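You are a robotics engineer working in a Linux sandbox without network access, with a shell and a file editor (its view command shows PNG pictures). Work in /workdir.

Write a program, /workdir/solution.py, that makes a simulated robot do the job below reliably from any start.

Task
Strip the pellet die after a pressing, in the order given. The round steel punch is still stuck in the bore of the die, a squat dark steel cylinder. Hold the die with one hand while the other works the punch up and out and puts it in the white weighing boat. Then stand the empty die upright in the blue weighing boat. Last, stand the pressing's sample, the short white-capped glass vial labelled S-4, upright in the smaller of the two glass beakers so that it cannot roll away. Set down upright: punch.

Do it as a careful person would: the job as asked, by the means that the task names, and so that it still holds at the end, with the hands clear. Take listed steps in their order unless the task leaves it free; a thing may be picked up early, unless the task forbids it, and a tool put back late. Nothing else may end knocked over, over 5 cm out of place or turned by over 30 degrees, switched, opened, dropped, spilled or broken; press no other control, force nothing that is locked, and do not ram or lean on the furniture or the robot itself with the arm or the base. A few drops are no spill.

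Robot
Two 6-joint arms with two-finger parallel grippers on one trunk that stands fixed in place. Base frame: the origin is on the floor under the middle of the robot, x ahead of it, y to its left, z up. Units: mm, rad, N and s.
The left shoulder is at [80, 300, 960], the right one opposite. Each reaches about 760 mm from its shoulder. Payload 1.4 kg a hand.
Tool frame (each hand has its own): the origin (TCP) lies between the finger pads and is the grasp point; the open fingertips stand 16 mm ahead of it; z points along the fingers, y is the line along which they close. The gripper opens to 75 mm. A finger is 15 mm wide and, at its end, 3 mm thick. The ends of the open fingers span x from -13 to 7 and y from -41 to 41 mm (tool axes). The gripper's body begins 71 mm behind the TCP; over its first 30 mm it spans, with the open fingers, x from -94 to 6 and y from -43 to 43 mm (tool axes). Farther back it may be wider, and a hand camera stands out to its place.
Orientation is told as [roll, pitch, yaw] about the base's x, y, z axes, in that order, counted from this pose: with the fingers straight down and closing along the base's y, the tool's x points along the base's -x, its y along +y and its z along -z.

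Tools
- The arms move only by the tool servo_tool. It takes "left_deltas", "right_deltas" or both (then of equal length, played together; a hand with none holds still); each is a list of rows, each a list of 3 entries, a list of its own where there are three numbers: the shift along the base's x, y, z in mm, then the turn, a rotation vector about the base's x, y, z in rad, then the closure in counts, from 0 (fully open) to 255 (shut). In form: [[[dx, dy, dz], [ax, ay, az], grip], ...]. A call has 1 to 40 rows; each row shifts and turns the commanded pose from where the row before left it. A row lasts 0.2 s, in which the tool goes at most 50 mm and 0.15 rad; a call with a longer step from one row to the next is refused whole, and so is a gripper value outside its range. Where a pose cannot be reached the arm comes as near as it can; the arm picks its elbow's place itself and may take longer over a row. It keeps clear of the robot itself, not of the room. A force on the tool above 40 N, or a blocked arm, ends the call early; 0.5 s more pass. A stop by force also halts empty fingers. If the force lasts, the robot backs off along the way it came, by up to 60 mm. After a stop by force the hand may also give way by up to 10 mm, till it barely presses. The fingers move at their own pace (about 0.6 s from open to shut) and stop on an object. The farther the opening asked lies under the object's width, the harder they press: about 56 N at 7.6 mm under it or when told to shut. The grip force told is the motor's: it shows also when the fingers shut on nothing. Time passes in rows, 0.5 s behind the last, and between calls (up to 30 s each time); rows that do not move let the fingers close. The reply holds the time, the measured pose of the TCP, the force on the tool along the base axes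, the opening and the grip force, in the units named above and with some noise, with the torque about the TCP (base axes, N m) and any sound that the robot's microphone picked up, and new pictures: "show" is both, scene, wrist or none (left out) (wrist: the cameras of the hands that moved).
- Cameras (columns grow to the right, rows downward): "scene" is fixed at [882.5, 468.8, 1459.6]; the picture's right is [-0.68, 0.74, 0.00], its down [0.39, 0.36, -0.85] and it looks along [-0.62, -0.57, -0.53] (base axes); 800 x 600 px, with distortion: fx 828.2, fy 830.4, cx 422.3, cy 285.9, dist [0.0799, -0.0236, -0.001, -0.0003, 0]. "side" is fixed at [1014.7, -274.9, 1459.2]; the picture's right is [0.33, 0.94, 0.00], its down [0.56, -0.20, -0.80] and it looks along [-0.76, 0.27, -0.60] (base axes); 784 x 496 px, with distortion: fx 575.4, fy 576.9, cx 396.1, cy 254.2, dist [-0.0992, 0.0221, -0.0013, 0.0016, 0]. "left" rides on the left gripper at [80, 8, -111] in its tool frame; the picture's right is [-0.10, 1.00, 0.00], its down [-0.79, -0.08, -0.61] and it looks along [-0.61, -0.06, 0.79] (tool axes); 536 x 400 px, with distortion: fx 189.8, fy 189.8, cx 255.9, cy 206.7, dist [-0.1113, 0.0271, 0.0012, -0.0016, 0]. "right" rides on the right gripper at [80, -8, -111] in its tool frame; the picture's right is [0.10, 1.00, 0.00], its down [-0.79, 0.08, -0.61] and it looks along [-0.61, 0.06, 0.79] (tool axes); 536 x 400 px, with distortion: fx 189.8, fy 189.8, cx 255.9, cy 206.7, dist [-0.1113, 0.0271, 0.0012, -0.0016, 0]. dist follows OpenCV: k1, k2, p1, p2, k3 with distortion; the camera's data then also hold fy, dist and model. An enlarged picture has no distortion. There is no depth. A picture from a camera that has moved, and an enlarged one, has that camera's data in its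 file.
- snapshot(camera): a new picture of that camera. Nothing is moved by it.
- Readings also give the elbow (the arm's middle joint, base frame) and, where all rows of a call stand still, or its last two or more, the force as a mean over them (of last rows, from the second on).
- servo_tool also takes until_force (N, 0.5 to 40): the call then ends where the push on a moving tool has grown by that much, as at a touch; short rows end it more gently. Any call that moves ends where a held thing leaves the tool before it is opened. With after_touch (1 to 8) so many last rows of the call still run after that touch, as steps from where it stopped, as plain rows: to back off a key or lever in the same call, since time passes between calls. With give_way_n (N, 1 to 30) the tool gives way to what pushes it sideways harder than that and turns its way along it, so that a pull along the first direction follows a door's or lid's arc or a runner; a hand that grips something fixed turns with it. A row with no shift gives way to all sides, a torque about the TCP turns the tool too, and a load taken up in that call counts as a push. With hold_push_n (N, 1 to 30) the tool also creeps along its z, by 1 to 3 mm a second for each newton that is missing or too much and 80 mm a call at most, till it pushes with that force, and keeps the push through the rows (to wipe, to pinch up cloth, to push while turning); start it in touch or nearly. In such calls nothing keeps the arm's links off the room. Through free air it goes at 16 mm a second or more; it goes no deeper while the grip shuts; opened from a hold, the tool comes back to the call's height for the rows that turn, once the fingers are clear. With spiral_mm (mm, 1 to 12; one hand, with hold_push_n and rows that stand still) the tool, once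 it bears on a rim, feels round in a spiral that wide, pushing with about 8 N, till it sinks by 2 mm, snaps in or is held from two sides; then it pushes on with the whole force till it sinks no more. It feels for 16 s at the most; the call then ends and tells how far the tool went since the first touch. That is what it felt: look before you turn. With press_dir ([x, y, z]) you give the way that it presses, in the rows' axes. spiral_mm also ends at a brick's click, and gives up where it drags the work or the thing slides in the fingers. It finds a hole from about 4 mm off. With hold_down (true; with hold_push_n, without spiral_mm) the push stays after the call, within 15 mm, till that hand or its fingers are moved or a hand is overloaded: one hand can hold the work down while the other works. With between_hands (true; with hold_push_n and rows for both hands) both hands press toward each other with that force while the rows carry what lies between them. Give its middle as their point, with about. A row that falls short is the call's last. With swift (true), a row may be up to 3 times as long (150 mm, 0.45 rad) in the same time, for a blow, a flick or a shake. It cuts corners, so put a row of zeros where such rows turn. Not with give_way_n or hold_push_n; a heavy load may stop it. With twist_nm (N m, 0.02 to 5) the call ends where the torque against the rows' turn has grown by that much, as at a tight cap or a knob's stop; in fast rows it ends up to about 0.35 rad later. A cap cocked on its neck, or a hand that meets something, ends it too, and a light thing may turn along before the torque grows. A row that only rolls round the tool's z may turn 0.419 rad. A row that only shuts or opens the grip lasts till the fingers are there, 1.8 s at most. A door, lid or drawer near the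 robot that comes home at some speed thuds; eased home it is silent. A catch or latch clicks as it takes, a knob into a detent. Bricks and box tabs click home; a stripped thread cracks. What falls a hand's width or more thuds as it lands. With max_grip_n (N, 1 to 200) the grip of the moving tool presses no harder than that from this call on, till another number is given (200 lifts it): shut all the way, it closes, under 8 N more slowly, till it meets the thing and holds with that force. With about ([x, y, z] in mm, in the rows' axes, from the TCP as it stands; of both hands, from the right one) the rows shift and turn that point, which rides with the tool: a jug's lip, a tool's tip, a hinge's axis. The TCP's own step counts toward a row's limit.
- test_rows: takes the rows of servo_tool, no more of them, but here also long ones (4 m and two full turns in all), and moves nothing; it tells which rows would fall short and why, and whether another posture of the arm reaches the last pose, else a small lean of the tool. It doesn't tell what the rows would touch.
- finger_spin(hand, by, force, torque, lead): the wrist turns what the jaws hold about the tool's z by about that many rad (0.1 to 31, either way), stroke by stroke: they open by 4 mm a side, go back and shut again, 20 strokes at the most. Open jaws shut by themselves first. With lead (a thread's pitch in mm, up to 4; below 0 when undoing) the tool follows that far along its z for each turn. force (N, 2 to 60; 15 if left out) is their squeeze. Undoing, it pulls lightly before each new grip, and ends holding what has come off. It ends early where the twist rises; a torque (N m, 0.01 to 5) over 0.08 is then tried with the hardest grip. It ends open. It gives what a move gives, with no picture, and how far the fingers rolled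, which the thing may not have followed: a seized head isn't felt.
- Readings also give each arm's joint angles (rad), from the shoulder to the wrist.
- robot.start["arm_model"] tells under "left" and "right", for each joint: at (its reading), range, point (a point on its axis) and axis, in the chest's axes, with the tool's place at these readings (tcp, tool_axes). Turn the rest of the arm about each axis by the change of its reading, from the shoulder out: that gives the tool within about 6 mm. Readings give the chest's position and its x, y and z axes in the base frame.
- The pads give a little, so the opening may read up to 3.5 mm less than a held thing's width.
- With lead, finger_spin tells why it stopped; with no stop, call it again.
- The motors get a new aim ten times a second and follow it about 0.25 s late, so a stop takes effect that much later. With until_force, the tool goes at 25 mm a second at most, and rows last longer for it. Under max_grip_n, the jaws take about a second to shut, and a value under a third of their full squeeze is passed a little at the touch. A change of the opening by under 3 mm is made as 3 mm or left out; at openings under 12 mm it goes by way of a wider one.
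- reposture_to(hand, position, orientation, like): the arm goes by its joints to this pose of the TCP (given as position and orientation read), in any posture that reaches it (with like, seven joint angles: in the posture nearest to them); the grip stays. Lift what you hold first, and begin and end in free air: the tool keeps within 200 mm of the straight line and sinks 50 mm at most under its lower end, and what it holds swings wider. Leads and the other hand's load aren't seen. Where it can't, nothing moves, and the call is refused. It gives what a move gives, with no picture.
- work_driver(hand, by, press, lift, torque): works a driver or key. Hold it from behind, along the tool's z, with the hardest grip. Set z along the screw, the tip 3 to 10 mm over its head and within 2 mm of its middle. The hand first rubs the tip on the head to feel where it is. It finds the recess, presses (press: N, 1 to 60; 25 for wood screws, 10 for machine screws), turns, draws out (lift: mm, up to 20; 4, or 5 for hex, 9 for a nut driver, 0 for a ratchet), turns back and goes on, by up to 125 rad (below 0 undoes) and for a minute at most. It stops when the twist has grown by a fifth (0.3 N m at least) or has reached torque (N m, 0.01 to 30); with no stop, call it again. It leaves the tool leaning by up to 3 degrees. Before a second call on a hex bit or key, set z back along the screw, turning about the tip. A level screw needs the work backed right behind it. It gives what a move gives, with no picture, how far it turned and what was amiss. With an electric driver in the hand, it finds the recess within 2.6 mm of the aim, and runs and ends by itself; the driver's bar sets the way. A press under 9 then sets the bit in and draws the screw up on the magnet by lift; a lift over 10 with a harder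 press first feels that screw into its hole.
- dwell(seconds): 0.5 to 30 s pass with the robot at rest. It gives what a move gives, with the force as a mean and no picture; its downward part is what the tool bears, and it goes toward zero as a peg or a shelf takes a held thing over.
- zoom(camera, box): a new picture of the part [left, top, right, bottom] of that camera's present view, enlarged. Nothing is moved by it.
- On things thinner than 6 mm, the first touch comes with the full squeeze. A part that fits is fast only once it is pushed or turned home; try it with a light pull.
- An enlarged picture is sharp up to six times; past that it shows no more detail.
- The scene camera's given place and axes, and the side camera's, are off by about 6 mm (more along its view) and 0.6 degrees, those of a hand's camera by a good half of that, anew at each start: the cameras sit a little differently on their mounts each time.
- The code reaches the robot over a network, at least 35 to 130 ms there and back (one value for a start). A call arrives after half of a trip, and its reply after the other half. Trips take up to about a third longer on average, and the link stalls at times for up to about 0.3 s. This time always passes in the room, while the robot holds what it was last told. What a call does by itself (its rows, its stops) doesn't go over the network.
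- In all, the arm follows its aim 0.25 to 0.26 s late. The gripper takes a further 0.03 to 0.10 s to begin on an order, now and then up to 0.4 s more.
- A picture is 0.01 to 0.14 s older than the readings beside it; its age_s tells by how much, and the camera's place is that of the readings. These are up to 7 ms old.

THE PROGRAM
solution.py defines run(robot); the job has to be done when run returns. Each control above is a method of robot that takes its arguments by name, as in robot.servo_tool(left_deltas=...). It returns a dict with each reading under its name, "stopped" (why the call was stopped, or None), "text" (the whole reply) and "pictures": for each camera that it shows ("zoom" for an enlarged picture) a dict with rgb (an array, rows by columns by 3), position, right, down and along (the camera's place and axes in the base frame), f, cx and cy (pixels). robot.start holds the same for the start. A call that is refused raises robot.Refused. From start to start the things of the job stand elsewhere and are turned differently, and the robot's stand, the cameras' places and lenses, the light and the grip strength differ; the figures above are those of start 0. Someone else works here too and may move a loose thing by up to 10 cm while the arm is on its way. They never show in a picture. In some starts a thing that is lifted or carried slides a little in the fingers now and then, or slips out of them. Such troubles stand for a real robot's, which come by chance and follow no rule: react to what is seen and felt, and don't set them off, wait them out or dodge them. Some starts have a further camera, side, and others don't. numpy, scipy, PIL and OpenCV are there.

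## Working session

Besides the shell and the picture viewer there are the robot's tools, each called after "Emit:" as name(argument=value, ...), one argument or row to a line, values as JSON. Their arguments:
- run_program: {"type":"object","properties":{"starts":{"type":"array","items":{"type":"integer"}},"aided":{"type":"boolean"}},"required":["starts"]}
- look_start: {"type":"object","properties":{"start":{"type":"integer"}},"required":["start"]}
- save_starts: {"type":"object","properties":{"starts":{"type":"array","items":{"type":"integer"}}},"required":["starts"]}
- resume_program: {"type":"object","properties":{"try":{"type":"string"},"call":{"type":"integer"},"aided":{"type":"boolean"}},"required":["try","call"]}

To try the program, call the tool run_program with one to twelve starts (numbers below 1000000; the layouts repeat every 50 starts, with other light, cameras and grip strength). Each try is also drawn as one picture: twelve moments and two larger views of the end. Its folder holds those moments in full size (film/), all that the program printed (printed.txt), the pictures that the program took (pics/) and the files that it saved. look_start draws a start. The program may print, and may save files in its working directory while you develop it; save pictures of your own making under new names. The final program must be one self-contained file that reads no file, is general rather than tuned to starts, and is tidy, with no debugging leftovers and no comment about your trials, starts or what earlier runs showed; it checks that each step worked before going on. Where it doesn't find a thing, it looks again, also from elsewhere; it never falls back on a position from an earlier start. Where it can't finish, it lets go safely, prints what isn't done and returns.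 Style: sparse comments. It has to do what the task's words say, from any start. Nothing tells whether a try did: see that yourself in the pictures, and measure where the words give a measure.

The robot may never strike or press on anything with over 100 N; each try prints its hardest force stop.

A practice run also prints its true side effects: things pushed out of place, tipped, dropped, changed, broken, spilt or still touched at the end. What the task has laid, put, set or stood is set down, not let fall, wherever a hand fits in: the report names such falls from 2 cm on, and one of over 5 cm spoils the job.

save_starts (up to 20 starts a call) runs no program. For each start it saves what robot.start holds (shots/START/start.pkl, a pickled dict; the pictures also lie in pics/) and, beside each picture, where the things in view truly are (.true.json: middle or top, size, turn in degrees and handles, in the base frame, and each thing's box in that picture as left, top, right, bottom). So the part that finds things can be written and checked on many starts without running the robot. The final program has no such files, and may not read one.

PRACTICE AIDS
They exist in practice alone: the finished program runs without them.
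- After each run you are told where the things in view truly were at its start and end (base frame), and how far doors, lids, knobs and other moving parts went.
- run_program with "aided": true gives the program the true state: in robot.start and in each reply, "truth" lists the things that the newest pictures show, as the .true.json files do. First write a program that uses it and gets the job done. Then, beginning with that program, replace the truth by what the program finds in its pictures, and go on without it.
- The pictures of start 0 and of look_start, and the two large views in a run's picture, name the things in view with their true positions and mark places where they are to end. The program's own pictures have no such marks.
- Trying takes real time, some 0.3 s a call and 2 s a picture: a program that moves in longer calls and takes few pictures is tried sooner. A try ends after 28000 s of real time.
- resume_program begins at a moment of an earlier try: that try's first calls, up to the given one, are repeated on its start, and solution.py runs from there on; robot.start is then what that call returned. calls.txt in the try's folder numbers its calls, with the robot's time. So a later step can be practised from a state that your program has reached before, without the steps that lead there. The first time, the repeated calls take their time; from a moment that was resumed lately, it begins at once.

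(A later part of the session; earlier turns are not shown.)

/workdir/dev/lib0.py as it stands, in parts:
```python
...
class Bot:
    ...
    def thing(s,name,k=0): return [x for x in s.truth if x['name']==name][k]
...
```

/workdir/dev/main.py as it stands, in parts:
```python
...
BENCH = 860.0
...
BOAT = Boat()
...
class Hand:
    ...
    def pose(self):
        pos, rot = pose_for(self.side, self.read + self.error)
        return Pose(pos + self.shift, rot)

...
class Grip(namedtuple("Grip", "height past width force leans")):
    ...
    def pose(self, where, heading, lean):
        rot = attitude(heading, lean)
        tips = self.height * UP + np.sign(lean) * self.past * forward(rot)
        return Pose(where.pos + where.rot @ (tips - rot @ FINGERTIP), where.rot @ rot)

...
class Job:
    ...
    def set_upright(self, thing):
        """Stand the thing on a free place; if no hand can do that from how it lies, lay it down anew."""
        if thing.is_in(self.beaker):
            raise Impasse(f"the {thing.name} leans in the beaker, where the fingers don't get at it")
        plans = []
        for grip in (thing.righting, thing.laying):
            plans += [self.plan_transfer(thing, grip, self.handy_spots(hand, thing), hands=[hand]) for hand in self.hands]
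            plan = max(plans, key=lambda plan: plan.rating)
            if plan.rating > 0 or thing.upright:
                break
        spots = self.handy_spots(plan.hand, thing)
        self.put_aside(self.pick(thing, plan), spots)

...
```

View /workdir/runs/031_start444/looks1.jpg

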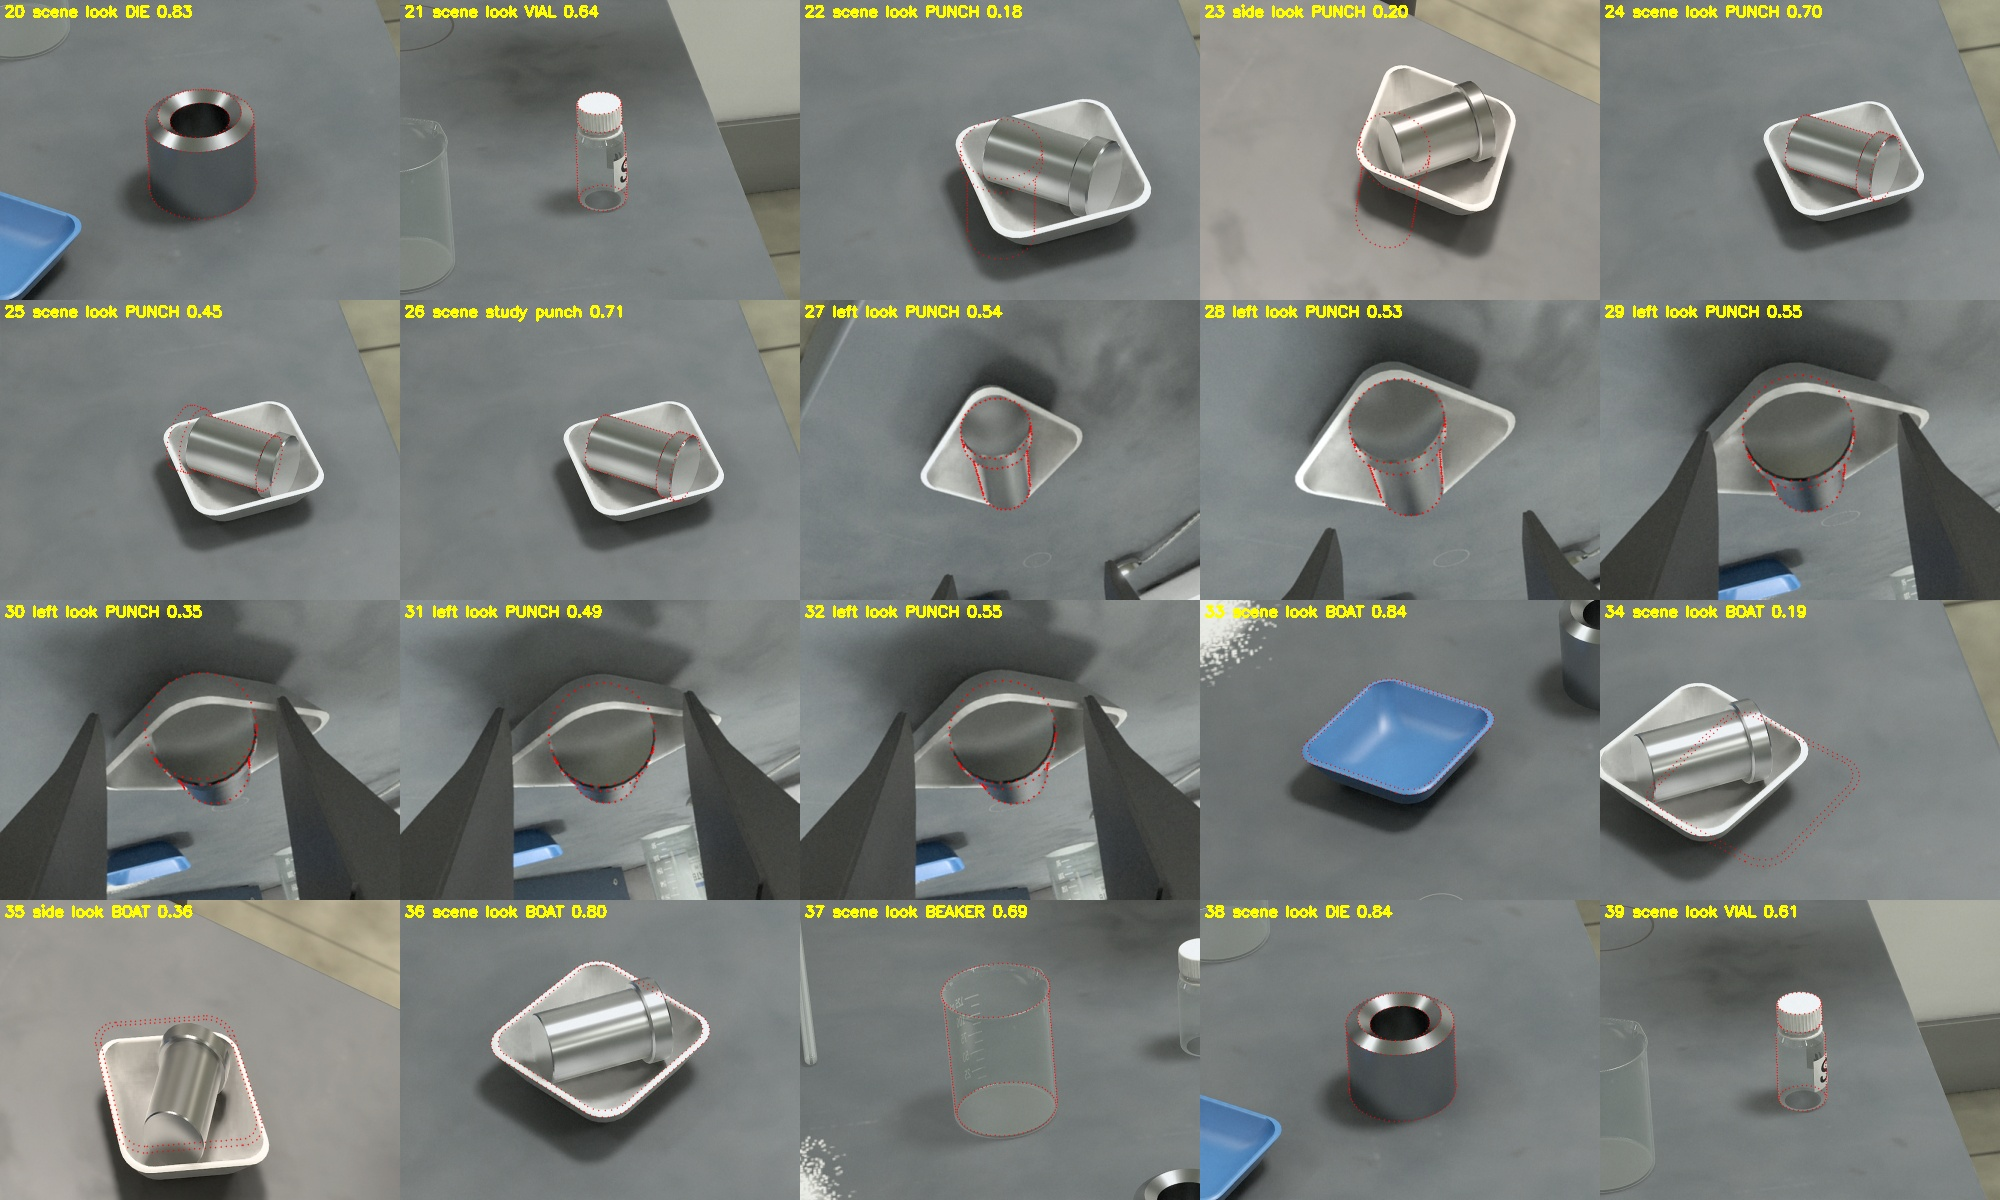

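```bash
cd /workdir/dev && python - <<'EOF'
s=open('main.py').read()
def rep(a,b,n=1):
    global s
    assert s.count(a)==n,(s.count(a),a); s=s.replace(a,b)
rep('''        plans = []
        for grip in (thing.righting, thing.laying):
''','''        head = thing.pos + thing.righting.height * thing.pose.rot[:, 2]
        behind_rim = head[2] < BENCH + BOAT.height + 8 and any(map(thing.is_in, self.vessels))
        plans = []
        for grip in [thing.laying] if behind_rim else [thing.righting, thing.laying]:
''')
open('main.py','w').write(s)
EOF
cat > plan.py <<'EOF'
PLAN={
 444:[('punch','high',15)],
 445:[('punch','high',25),('die','high',25)],
 446:[('punch','high',-25),('die','rim',20)],
 447:[('punch','rim',20),('die','look',60)],
}
EOF
```

```text
(no output)
```

Emit:
run_program(
  starts=[444,445,446,447],
  aided=true,
)

```text
start 444: the program ran to its end; ended at 291 s after 263 calls; force stops 0; side effects: none; picture: runs/032_start444/film.png
truly, at the start (base frame, mm): pellet die middle [450.0, 0.0, 880.0], turned -90.0 degrees; die punch middle [450.0, 0.0, 893.0], turned -90.0 degrees; weighing boat middle [425.0, 236.0, 870.0], turned -152.0 degrees; weighing boat middle [557.0, 46.0, 870.0], turned -39.0 degrees; vial middle [410.0, -200.0, 890.0], turned -90.0 degrees; small beaker middle [524.0, -158.0, 898.0], turned 37.0 degrees; vial cap middle [410.0, -200.0, 917.0], turned -90.0 degrees; stirring rod middle [630.0, -350.0, 863.0], turned -88.0 degrees; teaspoon middle [640.0, 230.0, 867.0], turned -86.0 degrees; pellet press power button middle [730.0, -405.0, 955.0], slid to -0.0 (shut 0.0, open 2.0); tall vial middle [650.0, 450.0, 908.0], turned -90.0 degrees; vial cap middle [650.0, 450.0, 953.0], turned -90.0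 degrees; pellet press release button middle [757.0, -405.0, 976.0], slid to -0.0 (shut 0.0, open 2.0); top bench unit drawer middle [600.0, -600.0, 688.0], slid to 0.0 (shut 0.0, open 475.0); vortex mixer middle [717.0, -570.0, 897.0], turned -90.0 degrees; pellet press start button middle [785.0, -405.0, 998.0], slid to -0.0 (shut 0.0, open 2.0)
truly, at the end (base frame, mm): pellet die middle [555.0, 48.0, 887.0], turned -80.0 degrees; die punch middle [409.0, 242.0, 889.0], turned -145.0 degrees; weighing boat middle [410.0, 241.0, 870.0], turned -163.0 degrees; weighing boat middle [555.0, 48.0, 870.0], turned -39.0 degrees; vial middle [525.0, -158.0, 893.0], turned -85.0 degrees; small beaker middle [524.0, -158.0, 898.0], turned 37.0 degrees; vial cap middle [525.0, -158.0, 920.0], turned -85.0 degrees; vial cap middle [650.0, 450.0, 953.0], turned -90.0 degrees; stirring rod middle [630.0, -350.0, 863.0], turned -88.0 degrees; tall vial middle [650.0, 450.0, 908.0], turned -90.0 degrees; teaspoon middle [640.0, 230.0, 867.0], turned -86.0 degrees; pellet press power button middle [730.0, -405.0, 955.0], slid to -0.0 (shut 0.0, open 2.0); vial cap middle [650.0, 627.0, 956.0], turned -80.0 degrees; pellet press release button middle [757.0, -405.0, 976.0], slid to -0.0 (shut 0.0, open 2.0)
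truly, parts that move: pellet press power button slides from 0 (shut) to 2 (open) mm: -0 at the start, -0 to -0 on the way, -0 at the end; pellet press release button slides from 0 (shut) to 2 (open) mm: -0 at the start, -0 to -0 on the way, -0 at the end; top bench unit drawer slides from 0 (shut) to 475 (open) mm: 0 at the start, 0 to 0 on the way, 0 at the end; pellet press start button slides from 0 (shut) to 2 (open) mm: -0 at the start, -0 to -0 on the way, -0 at the end; balance tare button slides from 0 (shut) to 2 (open) mm: -0 at the start, -0 to -0 on the way, -0 at the end; balance right door slides from 0 (shut) to 150 (open) mm: 0 at the start, 0 to 0 on the way, 0 at the end; pellet press guard door turns from 0 (shut) to 115 (open) degrees: 0 at the start, 0 to 0 on the way, 0 at the end; mixer cup slides from 0 (shut) to 3 (open) mm: -0 at the start, -0 to -0 on the way, -0 at the end
Setback: the punch left the fingers.
Setback: the punch isn't where it was.
Setback: the punch isn't where it was.
Done: the punch, the die and the vial stand in their places.

start 445: the program ran to its end; ended at 567 s after 507 calls; force stops 0; side effects: boat was pushed out of place; picture: runs/032_start445/film.png
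truly, at the start (base frame, mm): pellet die middle [450.0, 0.0, 880.0], turned -90.0 degrees; die punch middle [450.0, 0.0, 893.0], turned -90.0 degrees; weighing boat middle [507.0, 287.0, 870.0], turned -119.0 degrees; weighing boat middle [539.0, -68.0, 870.0], turned 34.0 degrees; vial middle [410.0, -200.0, 890.0], turned -90.0 degrees; small beaker middle [575.0, -171.0, 898.0], turned 139.0 degrees; vial cap middle [410.0, -200.0, 917.0], turned -90.0 degrees; stirring rod middle [630.0, -350.0, 863.0], turned -88.0 degrees; teaspoon middle [640.0, 230.0, 867.0], turned -86.0 degrees; tall vial middle [650.0, 450.0, 908.0], turned -90.0 degrees; vial cap middle [650.0, 450.0, 953.0], turned -90.0 degrees; pellet press power button middle [730.0, -405.0, 955.0], slid to -0.0 (shut 0.0, open 2.0); balance tare button middle [752.0, 200.0, 917.0], slid to -0.0 (shut 0.0, open 2.0); pellet press release button middle [757.0, -405.0, 976.0], slid to -0.0 (shut 0.0, open 2.0); tall vial middle [650.0, 627.0, 911.0], turned -80.0 degrees; vial cap middle [650.0, 627.0, 956.0], turned -80.0 degrees
truly, at the end (base frame, mm): pellet die middle [501.0, -122.0, 887.0], turned -160.0 degrees; die punch middle [507.0, 290.0, 889.0], turned -25.0 degrees; weighing boat middle [509.0, 290.0, 870.0], turned -119.0 degrees; weighing boat middle [501.0, -122.0, 870.0], turned 59.0 degrees; vial middle [577.0, -169.0, 893.0], turned -95.0 degrees; small beaker middle [576.0, -171.0, 898.0], turned 139.0 degrees; vial cap middle [577.0, -169.0, 920.0], turned -95.0 degrees; vial cap middle [650.0, 450.0, 953.0], turned -90.0 degrees; stirring rod middle [630.0, -350.0, 863.0], turned -88.0 degrees; tall vial middle [650.0, 450.0, 908.0], turned -90.0 degrees; teaspoon middle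 [640.0, 230.0, 867.0], turned -86.0 degrees; pellet press power button middle [730.0, -405.0, 955.0], slid to -0.0 (shut 0.0, open 2.0)
truly, parts that move: pellet press power button slides from 0 (shut) to 2 (open) mm: -0 at the start, -0 to -0 on the way, -0 at the end; balance tare button slides from 0 (shut) to 2 (open) mm: -0 at the start, -0 to -0 on the way, -0 at the end; pellet press release button slides from 0 (shut) to 2 (open) mm: -0 at the start, -0 to -0 on the way, -0 at the end; pellet press guard door turns from 0 (shut) to 115 (open) degrees: 0 at the start, 0 to 0 on the way, 0 at the end; mixer cup slides from 0 (shut) to 3 (open) mm: -0 at the start, -0 to -0 on the way, -0 at the end
Setback: the punch left the fingers.
Setback: stopped in row 1 (left hand): the held thing left the tool; the commanded pose is now the measured one.
Setback: the punch left the fingers.
Setback: the punch left the fingers.
Setback: the punch left the fingers.
Setback: stopped in row 1 (left hand): the held thing left the tool; the commanded pose is now the measured one.
Setback: the punch left the fingers.
Setback: the punch left the fingers.
Setback: the die left the fingers.
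Setback: the die left the fingers.
Setback: the die left the fingers.
Done: the punch, the die and the vial stand in their places.

start 446: the program ran to its end; ended at 262 s after 236 calls; force stops 1, the hardest at 40 N; side effects: none; picture: runs/032_start446/film.png
truly, at the start (base frame, mm): pellet die middle [450.0, -50.0, 880.0], turned -90.0 degrees; die punch middle [450.0, -50.0, 893.0], turned -90.0 degrees; weighing boat middle [476.0, 198.0, 870.0], turned 128.0 degrees; weighing boat middle [538.0, -143.0, 870.0], turned -125.0 degrees; vial middle [410.0, -250.0, 890.0], turned -90.0 degrees; small beaker middle [497.0, -263.0, 898.0], turned 22.0 degrees; vial cap middle [410.0, -250.0, 917.0], turned -90.0 degrees; tall vial middle [650.0, 400.0, 908.0], turned -90.0 degrees; vial cap middle [650.0, 400.0, 953.0], turned -90.0 degrees; teaspoon middle [640.0, 180.0, 867.0], turned -86.0 degrees; stirring rod middle [630.0, -400.0, 863.0], turned -88.0 degrees; tall vial middle [650.0, 577.0, 911.0], turned -80.0 degrees; vial cap middle [650.0, 577.0, 956.0], turned -80.0 degrees; balance tare button middle [752.0, 150.0, 917.0], slid to -0.0 (shut 0.0, open 2.0); vial middle [650.0, 608.0, 893.0], turned -88.0 degrees; vial cap middle [650.0, 608.0, 920.0], turned -88.0 degrees
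truly, at the end (base frame, mm): pellet die middle [599.0, -188.0, 887.0], turned -100.0 degrees; die punch middle [482.0, 194.0, 889.0], turned -5.0 degrees; weighing boat middle [486.0, 198.0, 870.0], turned 129.0 degrees; weighing boat middle [599.0, -187.0, 870.0], turned -124.0 degrees; vial middle [497.0, -264.0, 893.0], turned -95.0 degrees; small beaker middle [497.0, -263.0, 898.0], turned 22.0 degrees; vial cap middle [497.0, -264.0, 920.0], turned -95.0 degrees; vial cap middle [650.0, 400.0, 953.0], turned -90.0 degrees; tall vial middle [650.0, 400.0, 908.0], turned -90.0 degrees; stirring rod middle [630.0, -400.0, 863.0], turned -88.0 degrees; teaspoon middle [640.0, 180.0, 867.0], turned -86.0 degrees; vial cap middle [650.0, 577.0, 956.0], turned -80.0 degrees; tall vial middle [650.0, 577.0, 911.0], turned -80.0 degrees; vial cap middle [650.0, 608.0, 920.0], turned -88.0 degrees; vial middle [650.0, 608.0, 893.0], turned -88.0 degrees; vial cap middle [650.0, 639.0, 920.0], turned -96.0 degrees
truly, parts that move: balance tare button slides from 0 (shut) to 2 (open) mm: -0 at the start, -0 to -0 on the way, -0 at the end; pellet press power button slides from 0 (shut) to 2 (open) mm: -0 at the start, -0 to -0 on the way, -0 at the end; mixer cup slides from 0 (shut) to 3 (open) mm: -0 at the start, -0 to -0 on the way, -0 at the end
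Setback: the punch left the fingers.
Setback: stopped in row 1 (left hand): the held thing left the tool; the commanded pose is now the measured one.
Setback: the die left the fingers.
Setback: the die left the fingers.
Done: the punch, the die and the vial stand in their places.

start 447: the program ran to its end; ended at 251 s after 240 calls; force stops 1, the hardest at 40 N; side effects: boat was pushed out of place; picture: runs/032_start447/film.png
truly, at the start (base frame, mm): pellet die middle [500.0, 0.0, 880.0], turned -90.0 degrees; die punch middle [500.0, 0.0, 893.0], turned -90.0 degrees; weighing boat middle [589.0, 76.0, 870.0], turned 38.0 degrees; weighing boat middle [591.0, -89.0, 870.0], turned -146.0 degrees; vial middle [460.0, -200.0, 890.0], turned -90.0 degrees; small beaker middle [590.0, -319.0, 898.0], turned -66.0 degrees; vial cap middle [460.0, -200.0, 917.0], turned -90.0 degrees; stirring rod middle [680.0, -350.0, 863.0], turned -88.0 degrees; teaspoon middle [690.0, 230.0, 867.0], turned -86.0 degrees; tall vial middle [700.0, 450.0, 908.0], turned -90.0 degrees; vial cap middle [700.0, 450.0, 953.0], turned -90.0 degrees; pellet press power button middle [780.0, -405.0, 955.0], slid to -0.0 (shut 0.0, open 2.0); balance tare button middle [802.0, 200.0, 917.0], slid to -0.0 (shut 0.0, open 2.0); pellet press release button middle [807.0, -405.0, 976.0], slid to -0.0 (shut 0.0, open 2.0); top bench unit drawer middle [650.0, -600.0, 688.0], slid to 0.0 (shut 0.0, open 475.0); tall vial middle [700.0, 627.0, 911.0], turned -80.0 degrees
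truly, at the end (base frame, mm): pellet die middle [633.0, -140.0, 887.0], turned -120.0 degrees; die punch middle [564.0, 92.0, 889.0], turned -29.0 degrees; weighing boat middle [565.0, 91.0, 870.0], turned 37.0 degrees; weighing boat middle [633.0, -140.0, 870.0], turned -143.0 degrees; vial middle [595.0, -321.0, 893.0], turned -105.0 degrees; small beaker middle [590.0, -319.0, 898.0], turned -66.0 degrees; vial cap middle [595.0, -321.0, 920.0], turned -105.0 degrees; stirring rod middle [680.0, -350.0, 863.0], turned -88.0 degrees; vial cap middle [700.0, 450.0, 953.0], turned -90.0 degrees; tall vial middle [700.0, 450.0, 908.0], turned -90.0 degrees; teaspoon middle [690.0, 230.0, 867.0], turned -86.0 degrees
truly, parts that move: pellet press power button slides from 0 (shut) to 2 (open) mm: -0 at the start, -0 to -0 on the way, -0 at the end; balance tare button slides from 0 (shut) to 2 (open) mm: -0 at the start, -0 to -0 on the way, -0 at the end; pellet press release button slides from 0 (shut) to 2 (open) mm: -0 at the start, -0 to -0 on the way, -0 at the end; top bench unit drawer slides from 0 (shut) to 475 (open) mm: 0 at the start, 0 to 0 on the way, 0 at the end; balance right door slides from 0 (shut) to 150 (open) mm: 0 at the start, 0 to 0 on the way, 0 at the end; pellet press guard door turns from 0 (shut) to 115 (open) degrees: 0 at the start, 0 to 0 on the way, 0 at the end; pellet press start button slides from 0 (shut) to 2 (open) mm: -0 at the start, -0 to -0 on the way, -0 at the end; pellet press ram slides from 0 (shut) to 10 (open) mm: -0 at the start, -0 to -0 on the way, -0 at the end
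Setback: the punch left the fingers.
Setback: the blue boat isn't where it was.
Done: the punch, the die and the vial stand in their places.
```

```bash
cd /workdir; ls; ls dev | head -100; cat dev/plan.py; cat lg2; wc dev/main.py dev/final_a.py
```

```text
dev
lg
lg2
pics
runs
shots
solution.py
start0
__pycache__
a.png
an6.py
b.png
calib.py
calib2.py
cases.pkl
cases2.pkl
common.py
ctl.py
eye.py
fallen.py
faults.py
final_a.py
kin.py
kin0.py
kin2.py
lib0.py
main.py
main_v1.py
main_v10.py
main_v2.py
main_v3.py
main_v4.py
main_v5.py
main_v6.py
main_v7.py
main_v8.py
main_v9.py
margins.py
o0.txt
o1.txt
ov.py
pc.pkl
pics.py
plan.py
rec.py
sat0.0.pkl
sat0.8.pkl
scan.py
sheet0.png
sheet1.png
sheet2.png
sheet3.png
sim.py
sim_main.pkl
stub.py
t1.py
t10.py
t11.py
t12.py
t13.py
t2.py
t20.py
t21.py
t22.py
t3.py
t30.py
t31.py
t4.py
t40.py
t41.py
t42.py
t43.py
t44.py
t45.py
t46.py
t47.py
t48.py
t49.py
t5.py
t50.py
t51.py
t6.py
t7.py
t8.py
t9.py
tiles.jpg
tiles.py
v1.py
v2.py
vis.py
wrap.py
PLAN={
 444:[('punch','high',15)],
 445:[('punch','high',25),('die','high',25)],
 446:[('punch','high',-25),('die','rim',20)],
 447:[('punch','rim',20),('die','look',60)],
}
#!/bin/bash
# very compact log view: lg2 RUN [from-pattern]
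./lg $1 | awk "/${2:-cwd}/{f=1} f" | grep -vE '! (advance|set_upright|strip)|check_hold|arrived|MOVE off.*calls 1' | sed -E 's/take_stock blue boat (\[[^|]*) \| white boat (\[[^|]*) \|.*\| (die.*)/stock B\1 W\2 \3/; s/\(\[.*\]\) /  /; s/ 860\. ?\]/]/g' | awk '/study/{n++; if(n>4) next} !/study/{n=0} /plan_transfer/{m++; if(m>4) next} !/plan_transfer/{m=0} 1' | cut -c1-180
  1375   8277  67619 dev/main.py
  1359   8165  66750 dev/final_a.py
  2734  16442 134369 total
```

```bash
cd /workdir; ./lg2 032_start445 FAULT | cut -c1-220 | head -120
```

```text
317.2 #274 FAULT ('punch', 'high', 25) cargo [523.2 293. 891.2]
319.2 #275 STOPPED stopped in row 5 (left hand): the held thing left the tool; the commanded pose is now the measured one
320.0 #276 ! put the punch left the fingers
322.6 #286 study[121] scene punch [523.3 298.9 857.2] axis [-0.0, 0.01, 1.0] 0.67 | true [514. 298. 889.] tilt 0
322.6 #286 stock B[ 499.8 -105.9] W[523. 294.9] die [463. 2.8] | vial [ 410. -198. 859.] | punch [527.7 301.6 863. ]
322.6 #286 plan_transfer punch g44   white boat = (0.79 g44 left 0.00 30) 
322.6 #286 > approach left punch 0 30 [0, 1, 2]
338.4 #298 > put left white boat
352.5 #316 stock B[ 499.8 -106.] W[523.1 294.6] die [463. 2.9] | vial [ 410. -198. 859.] | punch [520. 293.9 863. ]
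352.5 #316 plan_transfer die g31   blue boat = (0.79 g31 right 40.00 30) 
352.5 #316 > approach right die 40 30 [0, 1, 2]
371.8 #332 > put right blue boat
378.4 #337 FAULT ('die', 'high', 25) cargo [ 499.7 -106.1 888.5]
385.2 #339 ! put the die left the fingers
388.5 #346 study[152] scene die [511.5 -99.1 875.5] axis [-0.27, -0.17, 0.95] 0.82 | true [ 487. -110. 891.] tilt 19
388.5 #349 stock B[ 500.9 -105.1] W[523.3 294.6] die [511.4 -99.3 875.3] TILT 18 | vial [ 410. -198. 859.] | punch [520. 293.8 863. ]
388.5 #349 > set_upright die
388.5 #349 plan_transfer die g31   = (0.79 g31 left -57.44 55) 
388.5 #349 plan_transfer die g31   = (0.79 g31 right 12.56 30) 
388.5 #349 > approach right die 12 30 [0, 1, 2]
411.7 #365 > put_aside right
427.8 #382 stock B[ 500.7 -105.2] W[523.2 294.6] die [438.1 -31.8] | vial [ 410. -198. 859.] | punch [519.9 293.8 863. ]
427.8 #382 plan_transfer die g31   blue boat = (0.79 g31 right 80.00 30) 
427.8 #382 > approach right die 80 30 [0, 1, 2]
449.3 #401 > put right blue boat
451.8 #402 STOPPED stopped in row 5 (right hand): the held thing left the tool; the commanded pose is now the measured one
451.8 #402 ! put the die left the fingers
455.5 #410 stock B[ 500.7 -105.3] W[523.1 294.5] die [453.1 -36.6] | vial [ 410. -198. 859.] | punch [519.9 293.8 863. ]
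455.5 #410 plan_transfer die g31   blue boat = (0.79 g31 right 90.00 30) 
455.5 #410 > approach right die 90 30 [0, 1, 2]
472.8 #423 > put right blue boat
479.9 #427 STOPPED stopped in row 7 (right hand): the held thing left the tool; the commanded pose is now the measured one
479.9 #427 ! put the die left the fingers
483.4 #434 study[196] scene die [ 545.9 -100.9 893.8] axis [-0.95, 0.17, -0.26] 0.41 | true [434. -76. 880.] tilt 0
483.4 #435 study[199] side die [ 491.8 -145.5 895. ] axis [0.41, 0.9, -0.16] 0.40 | true [434. -76. 880.] tilt 0
483.4 #437 study[202] scene die [450.8 -71.3 861. ] axis [-0.01, 0.0, 1.0] 0.80 | true [434. -76. 880.] tilt 0
483.4 #440 stock B[ 518.2 -115.1] W[522.9 294.4] die [449.8 -72.1] | vial [ 410. -198. 859.] | punch [519.8 293.7 863. ]
483.4 #440 plan_transfer die g31   blue boat = (0.79 g31 right -20.00 30) 
483.4 #440 > approach right die -20 30 [0, 1, 2]
512.9 #455 > put right blue boat
529.5 #474 stock B[ 517.6 -117.1] W[523.4 294.7] die [ 517.1 -117.5 867. ] | vial [ 410. -198. 859.] | punch [520.1 293.9 863. ]
529.5 #474 plan_transfer vial g57   small beaker = (0.79 g57 right 20.00 36) 
529.5 #474 > approach right vial 20 36 [0, 1, 2]
544.6 #486 > put right small beaker
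564.9 #507 stock B[ 518. -116.6] W[523.4 294.7] die [ 517.1 -117.6 867. ] | vial [ 592.4 -166.2 863. ] | punch [520. 293.9 863. ]
564.9 #507 end; real 1867 {'servo_tool': 1274, 'zoom': 462, 'snapshot': 26}
```

```bash
cd /workdir; ls runs | tail -8; ls runs/032_start445; cat runs/032_start445/printed.txt | tail -20; ./lg 032_start445 | awk '$1>=427 && $1<=484' | cut -c1-260 | head -80
```

```text
031_start442
031_start443
031_start444
031_start449
032_start444
032_start445
032_start446
032_start447
calls.txt
film
film.png
log.txt
looks0.jpg
looks1.jpg
looks10.jpg
looks11.jpg
looks2.jpg
looks3.jpg
looks4.jpg
looks5.jpg
looks6.jpg
looks7.jpg
looks8.jpg
looks9.jpg
pics
printed.txt
rec.pkl
solution.py
Setback: the punch left the fingers.
Setback: stopped in row 1 (left hand): the held thing left the tool; the commanded pose is now the measured one.
Setback: the punch left the fingers.
Setback: the punch left the fingers.
Setback: the punch left the fingers.
Setback: stopped in row 1 (left hand): the held thing left the tool; the commanded pose is now the measured one.
Setback: the punch left the fingers.
Setback: the punch left the fingers.
Setback: the die left the fingers.
Setback: the die left the fingers.
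Setback: the die left the fingers.
Done: the punch, the die and the vial stand in their places.
427.8 #382 take_stock blue boat [ 500.7 -105.2 860. ] | white boat [523.2 294.6 860. ] | small beaker [ 588.2 -168. 859. ] | die [438.1 -31.8 860. ] | vial [ 410. -198. 859.] | punch [519.9 293.8 863. ]
427.8 #382 plan_transfer die g31 ([ 500.7 -105.2 867. ]) blue boat = (0.79 g31 right 80.00 30) 
427.8 #382 > approach right die 80 30 [0, 1, 2]
445.4 #397 arrived [ 1. -0.3 -0.4] shift [11.3 5.9 -0. ] err [-0.1 0.2 -0.2 -0.3 -1.5 1. ]
449.3 #401 check_hold right hold [23.3 0. 41.4] swing -30.7 side -0.0 w 51.6 load 4.7
449.3 #401 > put right blue boat
451.8 #402 STOPPED stopped in row 5 (right hand): the held thing left the tool; the commanded pose is now the measured one
451.8 #402 MOVE off right [ 6.2 20.5 18.3] calls 1 q [ 31.7 21.9 86.4 40.2 15.7 -26.3]
451.8 #402 ! put the die left the fingers
451.8 #402 ! advance the die left the fingers
455.5 #410 take_stock blue boat [ 500.7 -105.3 860. ] | white boat [523.1 294.5 860. ] | small beaker [ 588.2 -168. 859. ] | die [453.1 -36.6 860. ] | vial [ 410. -198. 859.] | punch [519.9 293.8 863. ]
455.5 #410 plan_transfer die g31 ([ 500.7 -105.3 867. ]) blue boat = (0.79 g31 right 90.00 30) 
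455.5 #410 > approach right die 90 30 [0, 1, 2]
468.6 #419 arrived [-0.1 -0. -0.9] shift [11.6 6.2 -0. ] err [-0.1 0.2 -0.2 -0.2 -1.6 1.1]
472.8 #423 check_hold right hold [21.4 0.1 37.9] swing -29.8 side -0.1 w 51.6 load 6.0
472.8 #423 > put right blue boat
476.5 #426 check_hold right hold [25.2 -0. 43.3] swing -30.7 side 0.1 w 51.6 load 6.0
479.9 #427 STOPPED stopped in row 7 (right hand): the held thing left the tool; the commanded pose is now the measured one
479.9 #427 MOVE off right [ 9. 12.5 28.4] calls 1 q [24.7 21.7 86.4 35.1 1.1 -1.2]
479.9 #427 ! put the die left the fingers
479.9 #427 ! advance the die left the fingers
483.4 #434 study[196] scene die [ 545.9 -100.9 893.8] axis [-0.95, 0.17, -0.26] 0.41 | true [434. -76. 880.] tilt 0
483.4 #435 study[199] side die [ 491.8 -145.5 895. ] axis [0.41, 0.9, -0.16] 0.40 | true [434. -76. 880.] tilt 0
483.4 #437 study[202] scene die [450.8 -71.3 861. ] axis [-0.01, 0.0, 1.0] 0.80 | true [434. -76. 880.] tilt 0
483.4 #440 take_stock blue boat [ 518.2 -115.1 860. ] | white boat [522.9 294.4 860. ] | small beaker [ 588.1 -168.2 859. ] | die [449.8 -72.1 860. ] | vial [ 410. -198. 859.] | punch [519.8 293.7 863. ]
483.4 #440 plan_transfer die g31 ([ 518.2 -115.1 867. ]) blue boat = (0.79 g31 right -20.00 30) 
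483.4 #440 > approach right die -20 30 [0, 1, 2]
```

```bash
cd /workdir; ./lg2 032_start447 FAULT | cut -c1-220 | head -70; echo; ./lg2 032_start446 FAULT | cut -c1-220 | head -70
```

```text
 80.3 #80 FAULT ('punch', 'rim', 20) cargo [577.6 62.7 890.2]
 87.3 #82 ! put the punch left the fingers
 98.8 #96 study[50] scene punch [546.1 80.2 860.3] axis [0.0, 0.01, 1.0] 0.66 | true [554. 91. 889.] tilt 0
 98.8 #96 stock B[ 581.6 -100.6] W[567.8 83.8] die [493.2 -8.6] | vial [ 449.2 -210.9 859. ] | punch [547.6 81.7 863. ]
 98.8 #96 plan_transfer punch g44   white boat = (0.79 g44 left -20.00 35) 
 98.8 #96 > approach left punch -20 35 [0, 1, 2]
108.2 #98 DEPTH PUNCH 0.48 -> 0.52 [-0.8 1.5 0.7]
109.8 #100 DEPTH PUNCH 0.51 -> 0.54 [-2.7 0.4 1.5]
120.1 #112 > put left white boat
136.0 #130 stock B[582.8 -98.8] W[559.3 82.6] die [493.1 -8.6] | vial [ 449.1 -210.8 859. ] | punch [556.7 82.4 863. ]
136.0 #130 plan_transfer die g31   blue boat = (0.79 g31 right 30.00 40) 
136.0 #130 > approach right die 30 40 [0, 1, 2]
154.4 #145 > put right blue boat
156.2 #147 FAULT ('die', 'look', 60) cargo [532.6 -43.2 897. ]
159.4 #148 STOPPED stopped in row 10 (right hand): the force on the tool passed its limit at 40 N (the readings are from after the stop); the commanded pose is now the measured one
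168.1 #155 ! put the blue boat isn't where it was
168.1 #155 > put_aside right
183.4 #176 stock B[ 620.7 -151.5] W[559.5 82.7] die [485.4 -97.4] | vial [ 449.2 -210.7 859. ] | punch [556.8 82.4 863. ]
183.4 #176 plan_transfer die g31   blue boat = (0.79 g31 right 30.00 45) 
183.4 #176 > approach right die 30 45 [0, 1, 2]
201.4 #190 > put right blue boat
217.3 #207 stock B[ 624.2 -150.6] W[558.8 82.] die [ 623.3 -151.9 867. ] | vial [ 448.8 -211.3 859. ] | punch [556.5 82.1 863. ]
217.3 #207 plan_transfer vial g57   small beaker = (0.79 g57 right 10.00 38) 
217.3 #207 > approach right vial 10 38 [0, 1, 2]
232.4 #221 > put right small beaker
249.4 #240 stock B[ 623.9 -151.1] W[558.5 81.7] die [ 623.2 -152.1 867. ] | vial [ 583. -335.5 863. ] | punch [556.4 82. 863. ]
249.4 #240 end; real 920 {'servo_tool': 623, 'zoom': 233, 'snapshot': 19}

113.7 #95 FAULT ('punch', 'high', -25) cargo [472. 192. 888.4]
115.5 #96 STOPPED stopped in row 6 (left hand): the force on the tool passed its limit at 40 N (the readings are from after the stop); the commanded pose is now the measured one
134.7 #115 stock B[ 584.6 -196.2] W[485.9 190.7] die [453.9 -58.] | vial [ 413.7 -260.9 859. ] | punch [481.6 186.7 863. ]
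134.7 #115 plan_transfer die g31   blue boat = (0.79 g31 right 30.00 30) 
134.7 #115 > approach right die 30 30 [0, 1, 2]
153.9 #132 > put right blue boat
156.6 #133 STOPPED stopped in row 7 (right hand): the held thing left the tool; the commanded pose is now the measured one
156.6 #133 ! put the die left the fingers
159.8 #140 study[56] scene die [ 476.1 -107.7 861.2] axis [0.0, 0.0, 1.0] 0.82 | true [ 472. -101. 880.] tilt 0
159.8 #142 stock B[ 584.6 -196.2] W[485.9 190.7] die [ 475.5 -108.4] | vial [ 413.8 -260.7 859. ] | punch [481.6 186.7 863. ]
159.8 #142 plan_transfer die g31   blue boat = (0.79 g31 right 20.00 30) 
159.8 #142 > approach right die 20 30 [0, 1, 2]
179.2 #154 > put right blue boat
185.1 #160 FAULT ('die', 'rim', 20) cargo [ 581.4 -194.1 889.9]
192.0 #162 ! put the die left the fingers
195.3 #169 stock B[ 606.6 -189.3] W[485.7 190.6] die [ 608.1 -188.4 869. ] | vial [ 413.6 -260.8 859. ] | punch [481.5 186.7 863. ]
195.3 #169 plan_transfer die g31   blue boat = (0.79 g31 right 4.95 30) 
195.3 #169 > approach right die 4 30 [0, 1, 2]
212.0 #183 > put right blue boat
229.3 #203 stock B[ 603.7 -192.6] W[485.8 190.7] die [ 603.4 -193.5 867. ] | vial [ 413.7 -260.8 859. ] | punch [481.6 186.7 863. ]
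229.3 #203 plan_transfer vial g57   small beaker = (0.79 g57 right 10.00 20) 
229.3 #203 > approach right vial 10 20 [0, 1, 2]
243.8 #216 > put right small beaker
260.6 #236 stock B[ 603.8 -192.5] W[485.8 190.7] die [ 603.4 -193.5 867. ] | vial [ 502. -272.5 863. ] | punch [481.5 186.7 863. ]
260.6 #236 end; real 966 {'servo_tool': 658, 'zoom': 246, 'snapshot': 14}
```

```bash
cd /workdir; ./lg2 032_start445 | awk '$1<=320' | cut -c1-200 | head -90
```

```text
 0.0 #0 cwd /workdir/runs/032_start445
 4.8 #23 stock B[556.1 -62.2] W[522.3 292.] die [466. 4.4] | vial [ 410.3 -197.9 859. ]
 4.8 #23 > approach right die 90 59 [0, 1]
 26.4 #27 > approach left die -90 63 [0, 1, 2]
 43.0 #41 MOVE off left [-2.2 0.5 -1.1] calls 5 q [-24.1 27.6 98.9 15.9 -52.6 49. ]
 46.5 #46 > approach right die 90 59 [2]
 60.5 #58 STOPPED stopped in row 3 (left hand): the held thing left the tool; the commanded pose is now the measured one
 60.5 #58 ! pull the punch left the fingers
 61.1 #59 STOPPED stopped in row 1 (left hand): the held thing left the tool; the commanded pose is now the measured one
 61.1 #59 ! park stopped in row 1 (left hand): the held thing left the tool; the commanded pose is now the measured one
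 72.9 #72 look_for_punch_in_die LOADED0
 72.9 #77 look_for_punch_in_die LOADED0
 72.9 #77 stock B[ 500.1 -105.5] W[521.8 291.8] die [465.7 4.2] | vial [ 410. -198. 859.]
 72.9 #77 > approach right die 60 59 [0, 1]
 86.0 #81 > approach left die -100 63 [0, 1, 2]
101.3 #93 > approach right die 60 59 [2]
119.3 #109 STOPPED stopped in row 3 (left hand): the held thing left the tool; the commanded pose is now the measured one
119.3 #109 ! pull the punch left the fingers
132.8 #120 look_for_punch_in_die LOADED0
132.8 #125 look_for_punch_in_die LOADED0
132.8 #125 stock B[ 500. -105.7] W[521.6 291.7] die [465.1 2.7] | vial [ 410. -198. 859.]
132.8 #125 > approach right die 60 59 [0, 1]
144.8 #129 > approach left die -100 63 [0, 1, 2]
162.0 #143 > approach right die 60 59 [2]
170.3 #150 STOPPED stopped in row 3 (left hand): the held thing left the tool; the commanded pose is now the measured one
170.3 #150 ! pull the punch left the fingers
182.1 #160 look_for_punch_in_die LOADED0
182.1 #165 look_for_punch_in_die LOADED0
182.1 #165 stock B[ 499.9 -105.9] W[521.6 291.6] die [464.2 3.2] | vial [ 410. -198. 859.]
182.1 #165 > approach right die 60 59 [0, 1]
194.1 #169 > approach left die -100 63 [0, 1, 2]
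211.0 #183 > approach right die 60 59 [2]
219.6 #191 STOPPED stopped in row 3 (left hand): the held thing left the tool; the commanded pose is now the measured one
219.6 #191 ! pull the punch left the fingers
220.7 #192 STOPPED stopped in row 1 (left hand): the held thing left the tool; the commanded pose is now the measured one
220.7 #192 ! park stopped in row 1 (left hand): the held thing left the tool; the commanded pose is now the measured one
232.5 #202 look_for_punch_in_die LOADED0
232.5 #207 look_for_punch_in_die LOADED0
232.5 #207 stock B[ 499.8 -105.9] W[521.5 291.6] die [463.8 3.2] | vial [ 410. -198. 859.]
232.5 #207 > approach right die 60 59 [0, 1]
243.2 #211 > approach left die -100 63 [0, 1, 2]
257.9 #223 > approach right die 60 59 [2]
278.3 #239 STOPPED stopped in row 11 (left hand): the held thing left the tool; the commanded pose is now the measured one
289.9 #251 stock B[ 499.8 -105.9] W[521.5 291.6] die [463. 2.9] | vial [ 410. -198. 859.] | punch [479.7 74.7]
289.9 #251 plan_transfer punch g44   white boat = (0.79 g44 left -70.00 30) 
289.9 #251 > approach left punch -70 30 [0, 1, 2]
310.0 #270 > put left white boat
317.2 #274 FAULT ('punch', 'high', 25) cargo [523.2 293. 891.2]
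319.2 #275 STOPPED stopped in row 5 (left hand): the held thing left the tool; the commanded pose is now the measured one
320.0 #276 ! put the punch left the fingers
```

View /workdir/runs/032_start445/film.png

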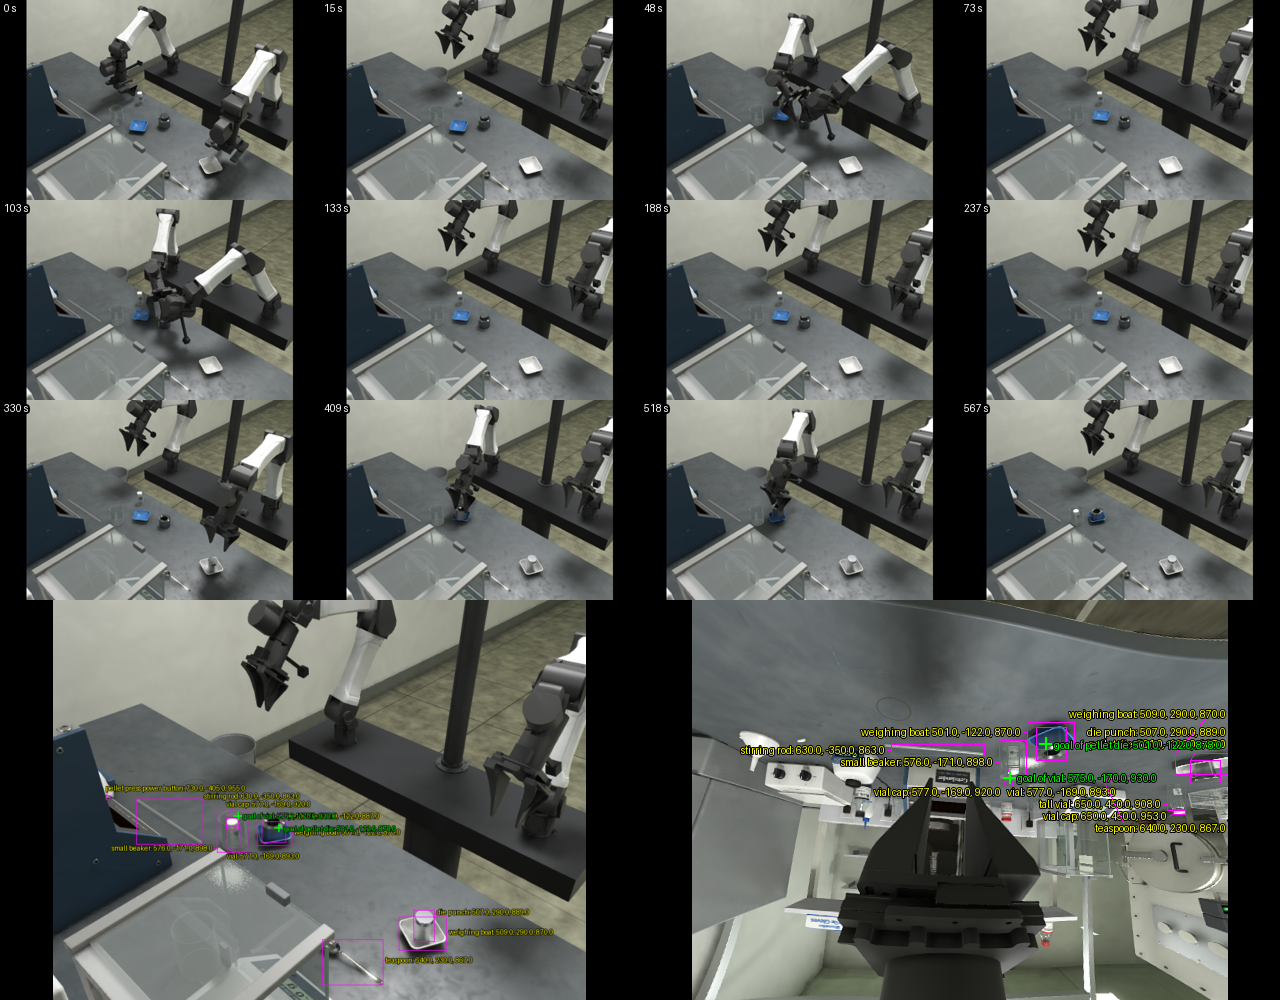

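```bash
cd /workdir; ./lg 032_start445 | awk '$1<=125' | cut -c1-240 | head -70; sed -n 20,62p runs/032_start445/calls.txt | cut -c1-200
```

```text
 0.0 #0 cwd /workdir/runs/032_start445
 4.8 #23 take_stock blue boat [556.1 -62.2 860. ] | white boat [522.3 292. 860. ] | small beaker [ 588.6 -167.5 859. ] | die [466. 4.4 860. ] | vial [ 410.3 -197.9 859. ]
 4.8 #23 > approach right die 90 59 [0, 1]
 26.4 #27 > approach left die -90 63 [0, 1, 2]
 43.0 #41 MOVE off left [-2.2 0.5 -1.1] calls 5 q [-24.1 27.6 98.9 15.9 -52.6 49. ]
 45.0 #45 arrived [-1.3 -0.6 0. ] shift [17. 6.6 0. ] err [ 0.9 0.5 0.1 -0.3 -2.4 -2.4]
 46.5 #46 > approach right die 90 59 [2]
 50.1 #51 arrived [-0.3 0.6 -0.8] shift [12.2 5.2 -0. ] err [-0.2 0.3 -0.1 -0.6 -0.9 1. ]
 60.5 #58 STOPPED stopped in row 3 (left hand): the held thing left the tool; the commanded pose is now the measured one
 60.5 #58 ! pull the punch left the fingers
 60.5 #58 ! strip the punch left the fingers
 60.5 #58 ! advance the punch left the fingers
 61.1 #59 STOPPED stopped in row 1 (left hand): the held thing left the tool; the commanded pose is now the measured one
 61.1 #59 MOVE off left [ 133.3 -321.1 -98.4] calls 1 q [-24. 25. 94.1 19.6 -52.9 49.1]
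 61.1 #59 ! park stopped in row 1 (left hand): the held thing left the tool; the commanded pose is now the measured one
 72.9 #72 look_for_punch_in_die LOADED0
 72.9 #77 look_for_punch_in_die LOADED0
 72.9 #77 take_stock blue boat [ 500.1 -105.5 860. ] | white boat [521.8 291.8 860. ] | small beaker [ 588.5 -167.6 859. ] | die [465.7 4.2 860. ] | vial [ 410. -198. 859.]
 72.9 #77 > approach right die 60 59 [0, 1]
 86.0 #81 > approach left die -100 63 [0, 1, 2]
 99.2 #92 arrived [-2. 0.5 -0.1] shift [17. 6.9 -0. ] err [ 0.9 0.4 0.1 -0.2 -2.1 -2.6]
101.3 #93 > approach right die 60 59 [2]
107.9 #101 arrived [-2. 1.6 -0.6] shift [11.7 6.7 -0. ] err [-0.1 0.3 0.1 -0.9 -0.8 1.2]
119.3 #109 STOPPED stopped in row 3 (left hand): the held thing left the tool; the commanded pose is now the measured one
119.3 #109 ! pull the punch left the fingers
119.3 #109 ! strip the punch left the fingers
119.3 #109 ! advance the punch left the fingers
20 18.4 s zoom
21 18.8 s zoom
22 19.1 s snapshot
23 19.7 s zoom
24 24.2 s servo_tool
25 24.4 s zoom
26 26.4 s servo_tool
27 26.5 s zoom
28 31.3 s servo_tool
29 31.4 s zoom
30 33.5 s servo_tool
31 34.5 s servo_tool
32 35.3 s servo_tool
33 35.5 s zoom
34 36.9 s servo_tool
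35 37.7 s servo_tool
36 37.8 s zoom
37 39.4 s servo_tool
38 40.3 s servo_tool
39 41.1 s servo_tool
40 42.1 s servo_tool
41 43.0 s servo_tool
42 43.1 s zoom
43 44.2 s servo_tool
44 45.0 s servo_tool
45 45.1 s zoom
46 46.5 s servo_tool
47 47.7 s servo_tool
48 47.8 s zoom
49 49.3 s servo_tool
50 50.1 s servo_tool
51 50.3 s zoom
52 52.2 s servo_tool
53 53.4 s servo_tool
54 54.6 s servo_tool
55 55.9 s servo_tool
56 57.1 s servo_tool
57 58.4 s servo_tool
58 60.5 s servo_tool
59 61.1 s servo_tool
60 65.3 s servo_tool
61 66.2 s servo_tool
62 67.2 s servo_tool
```

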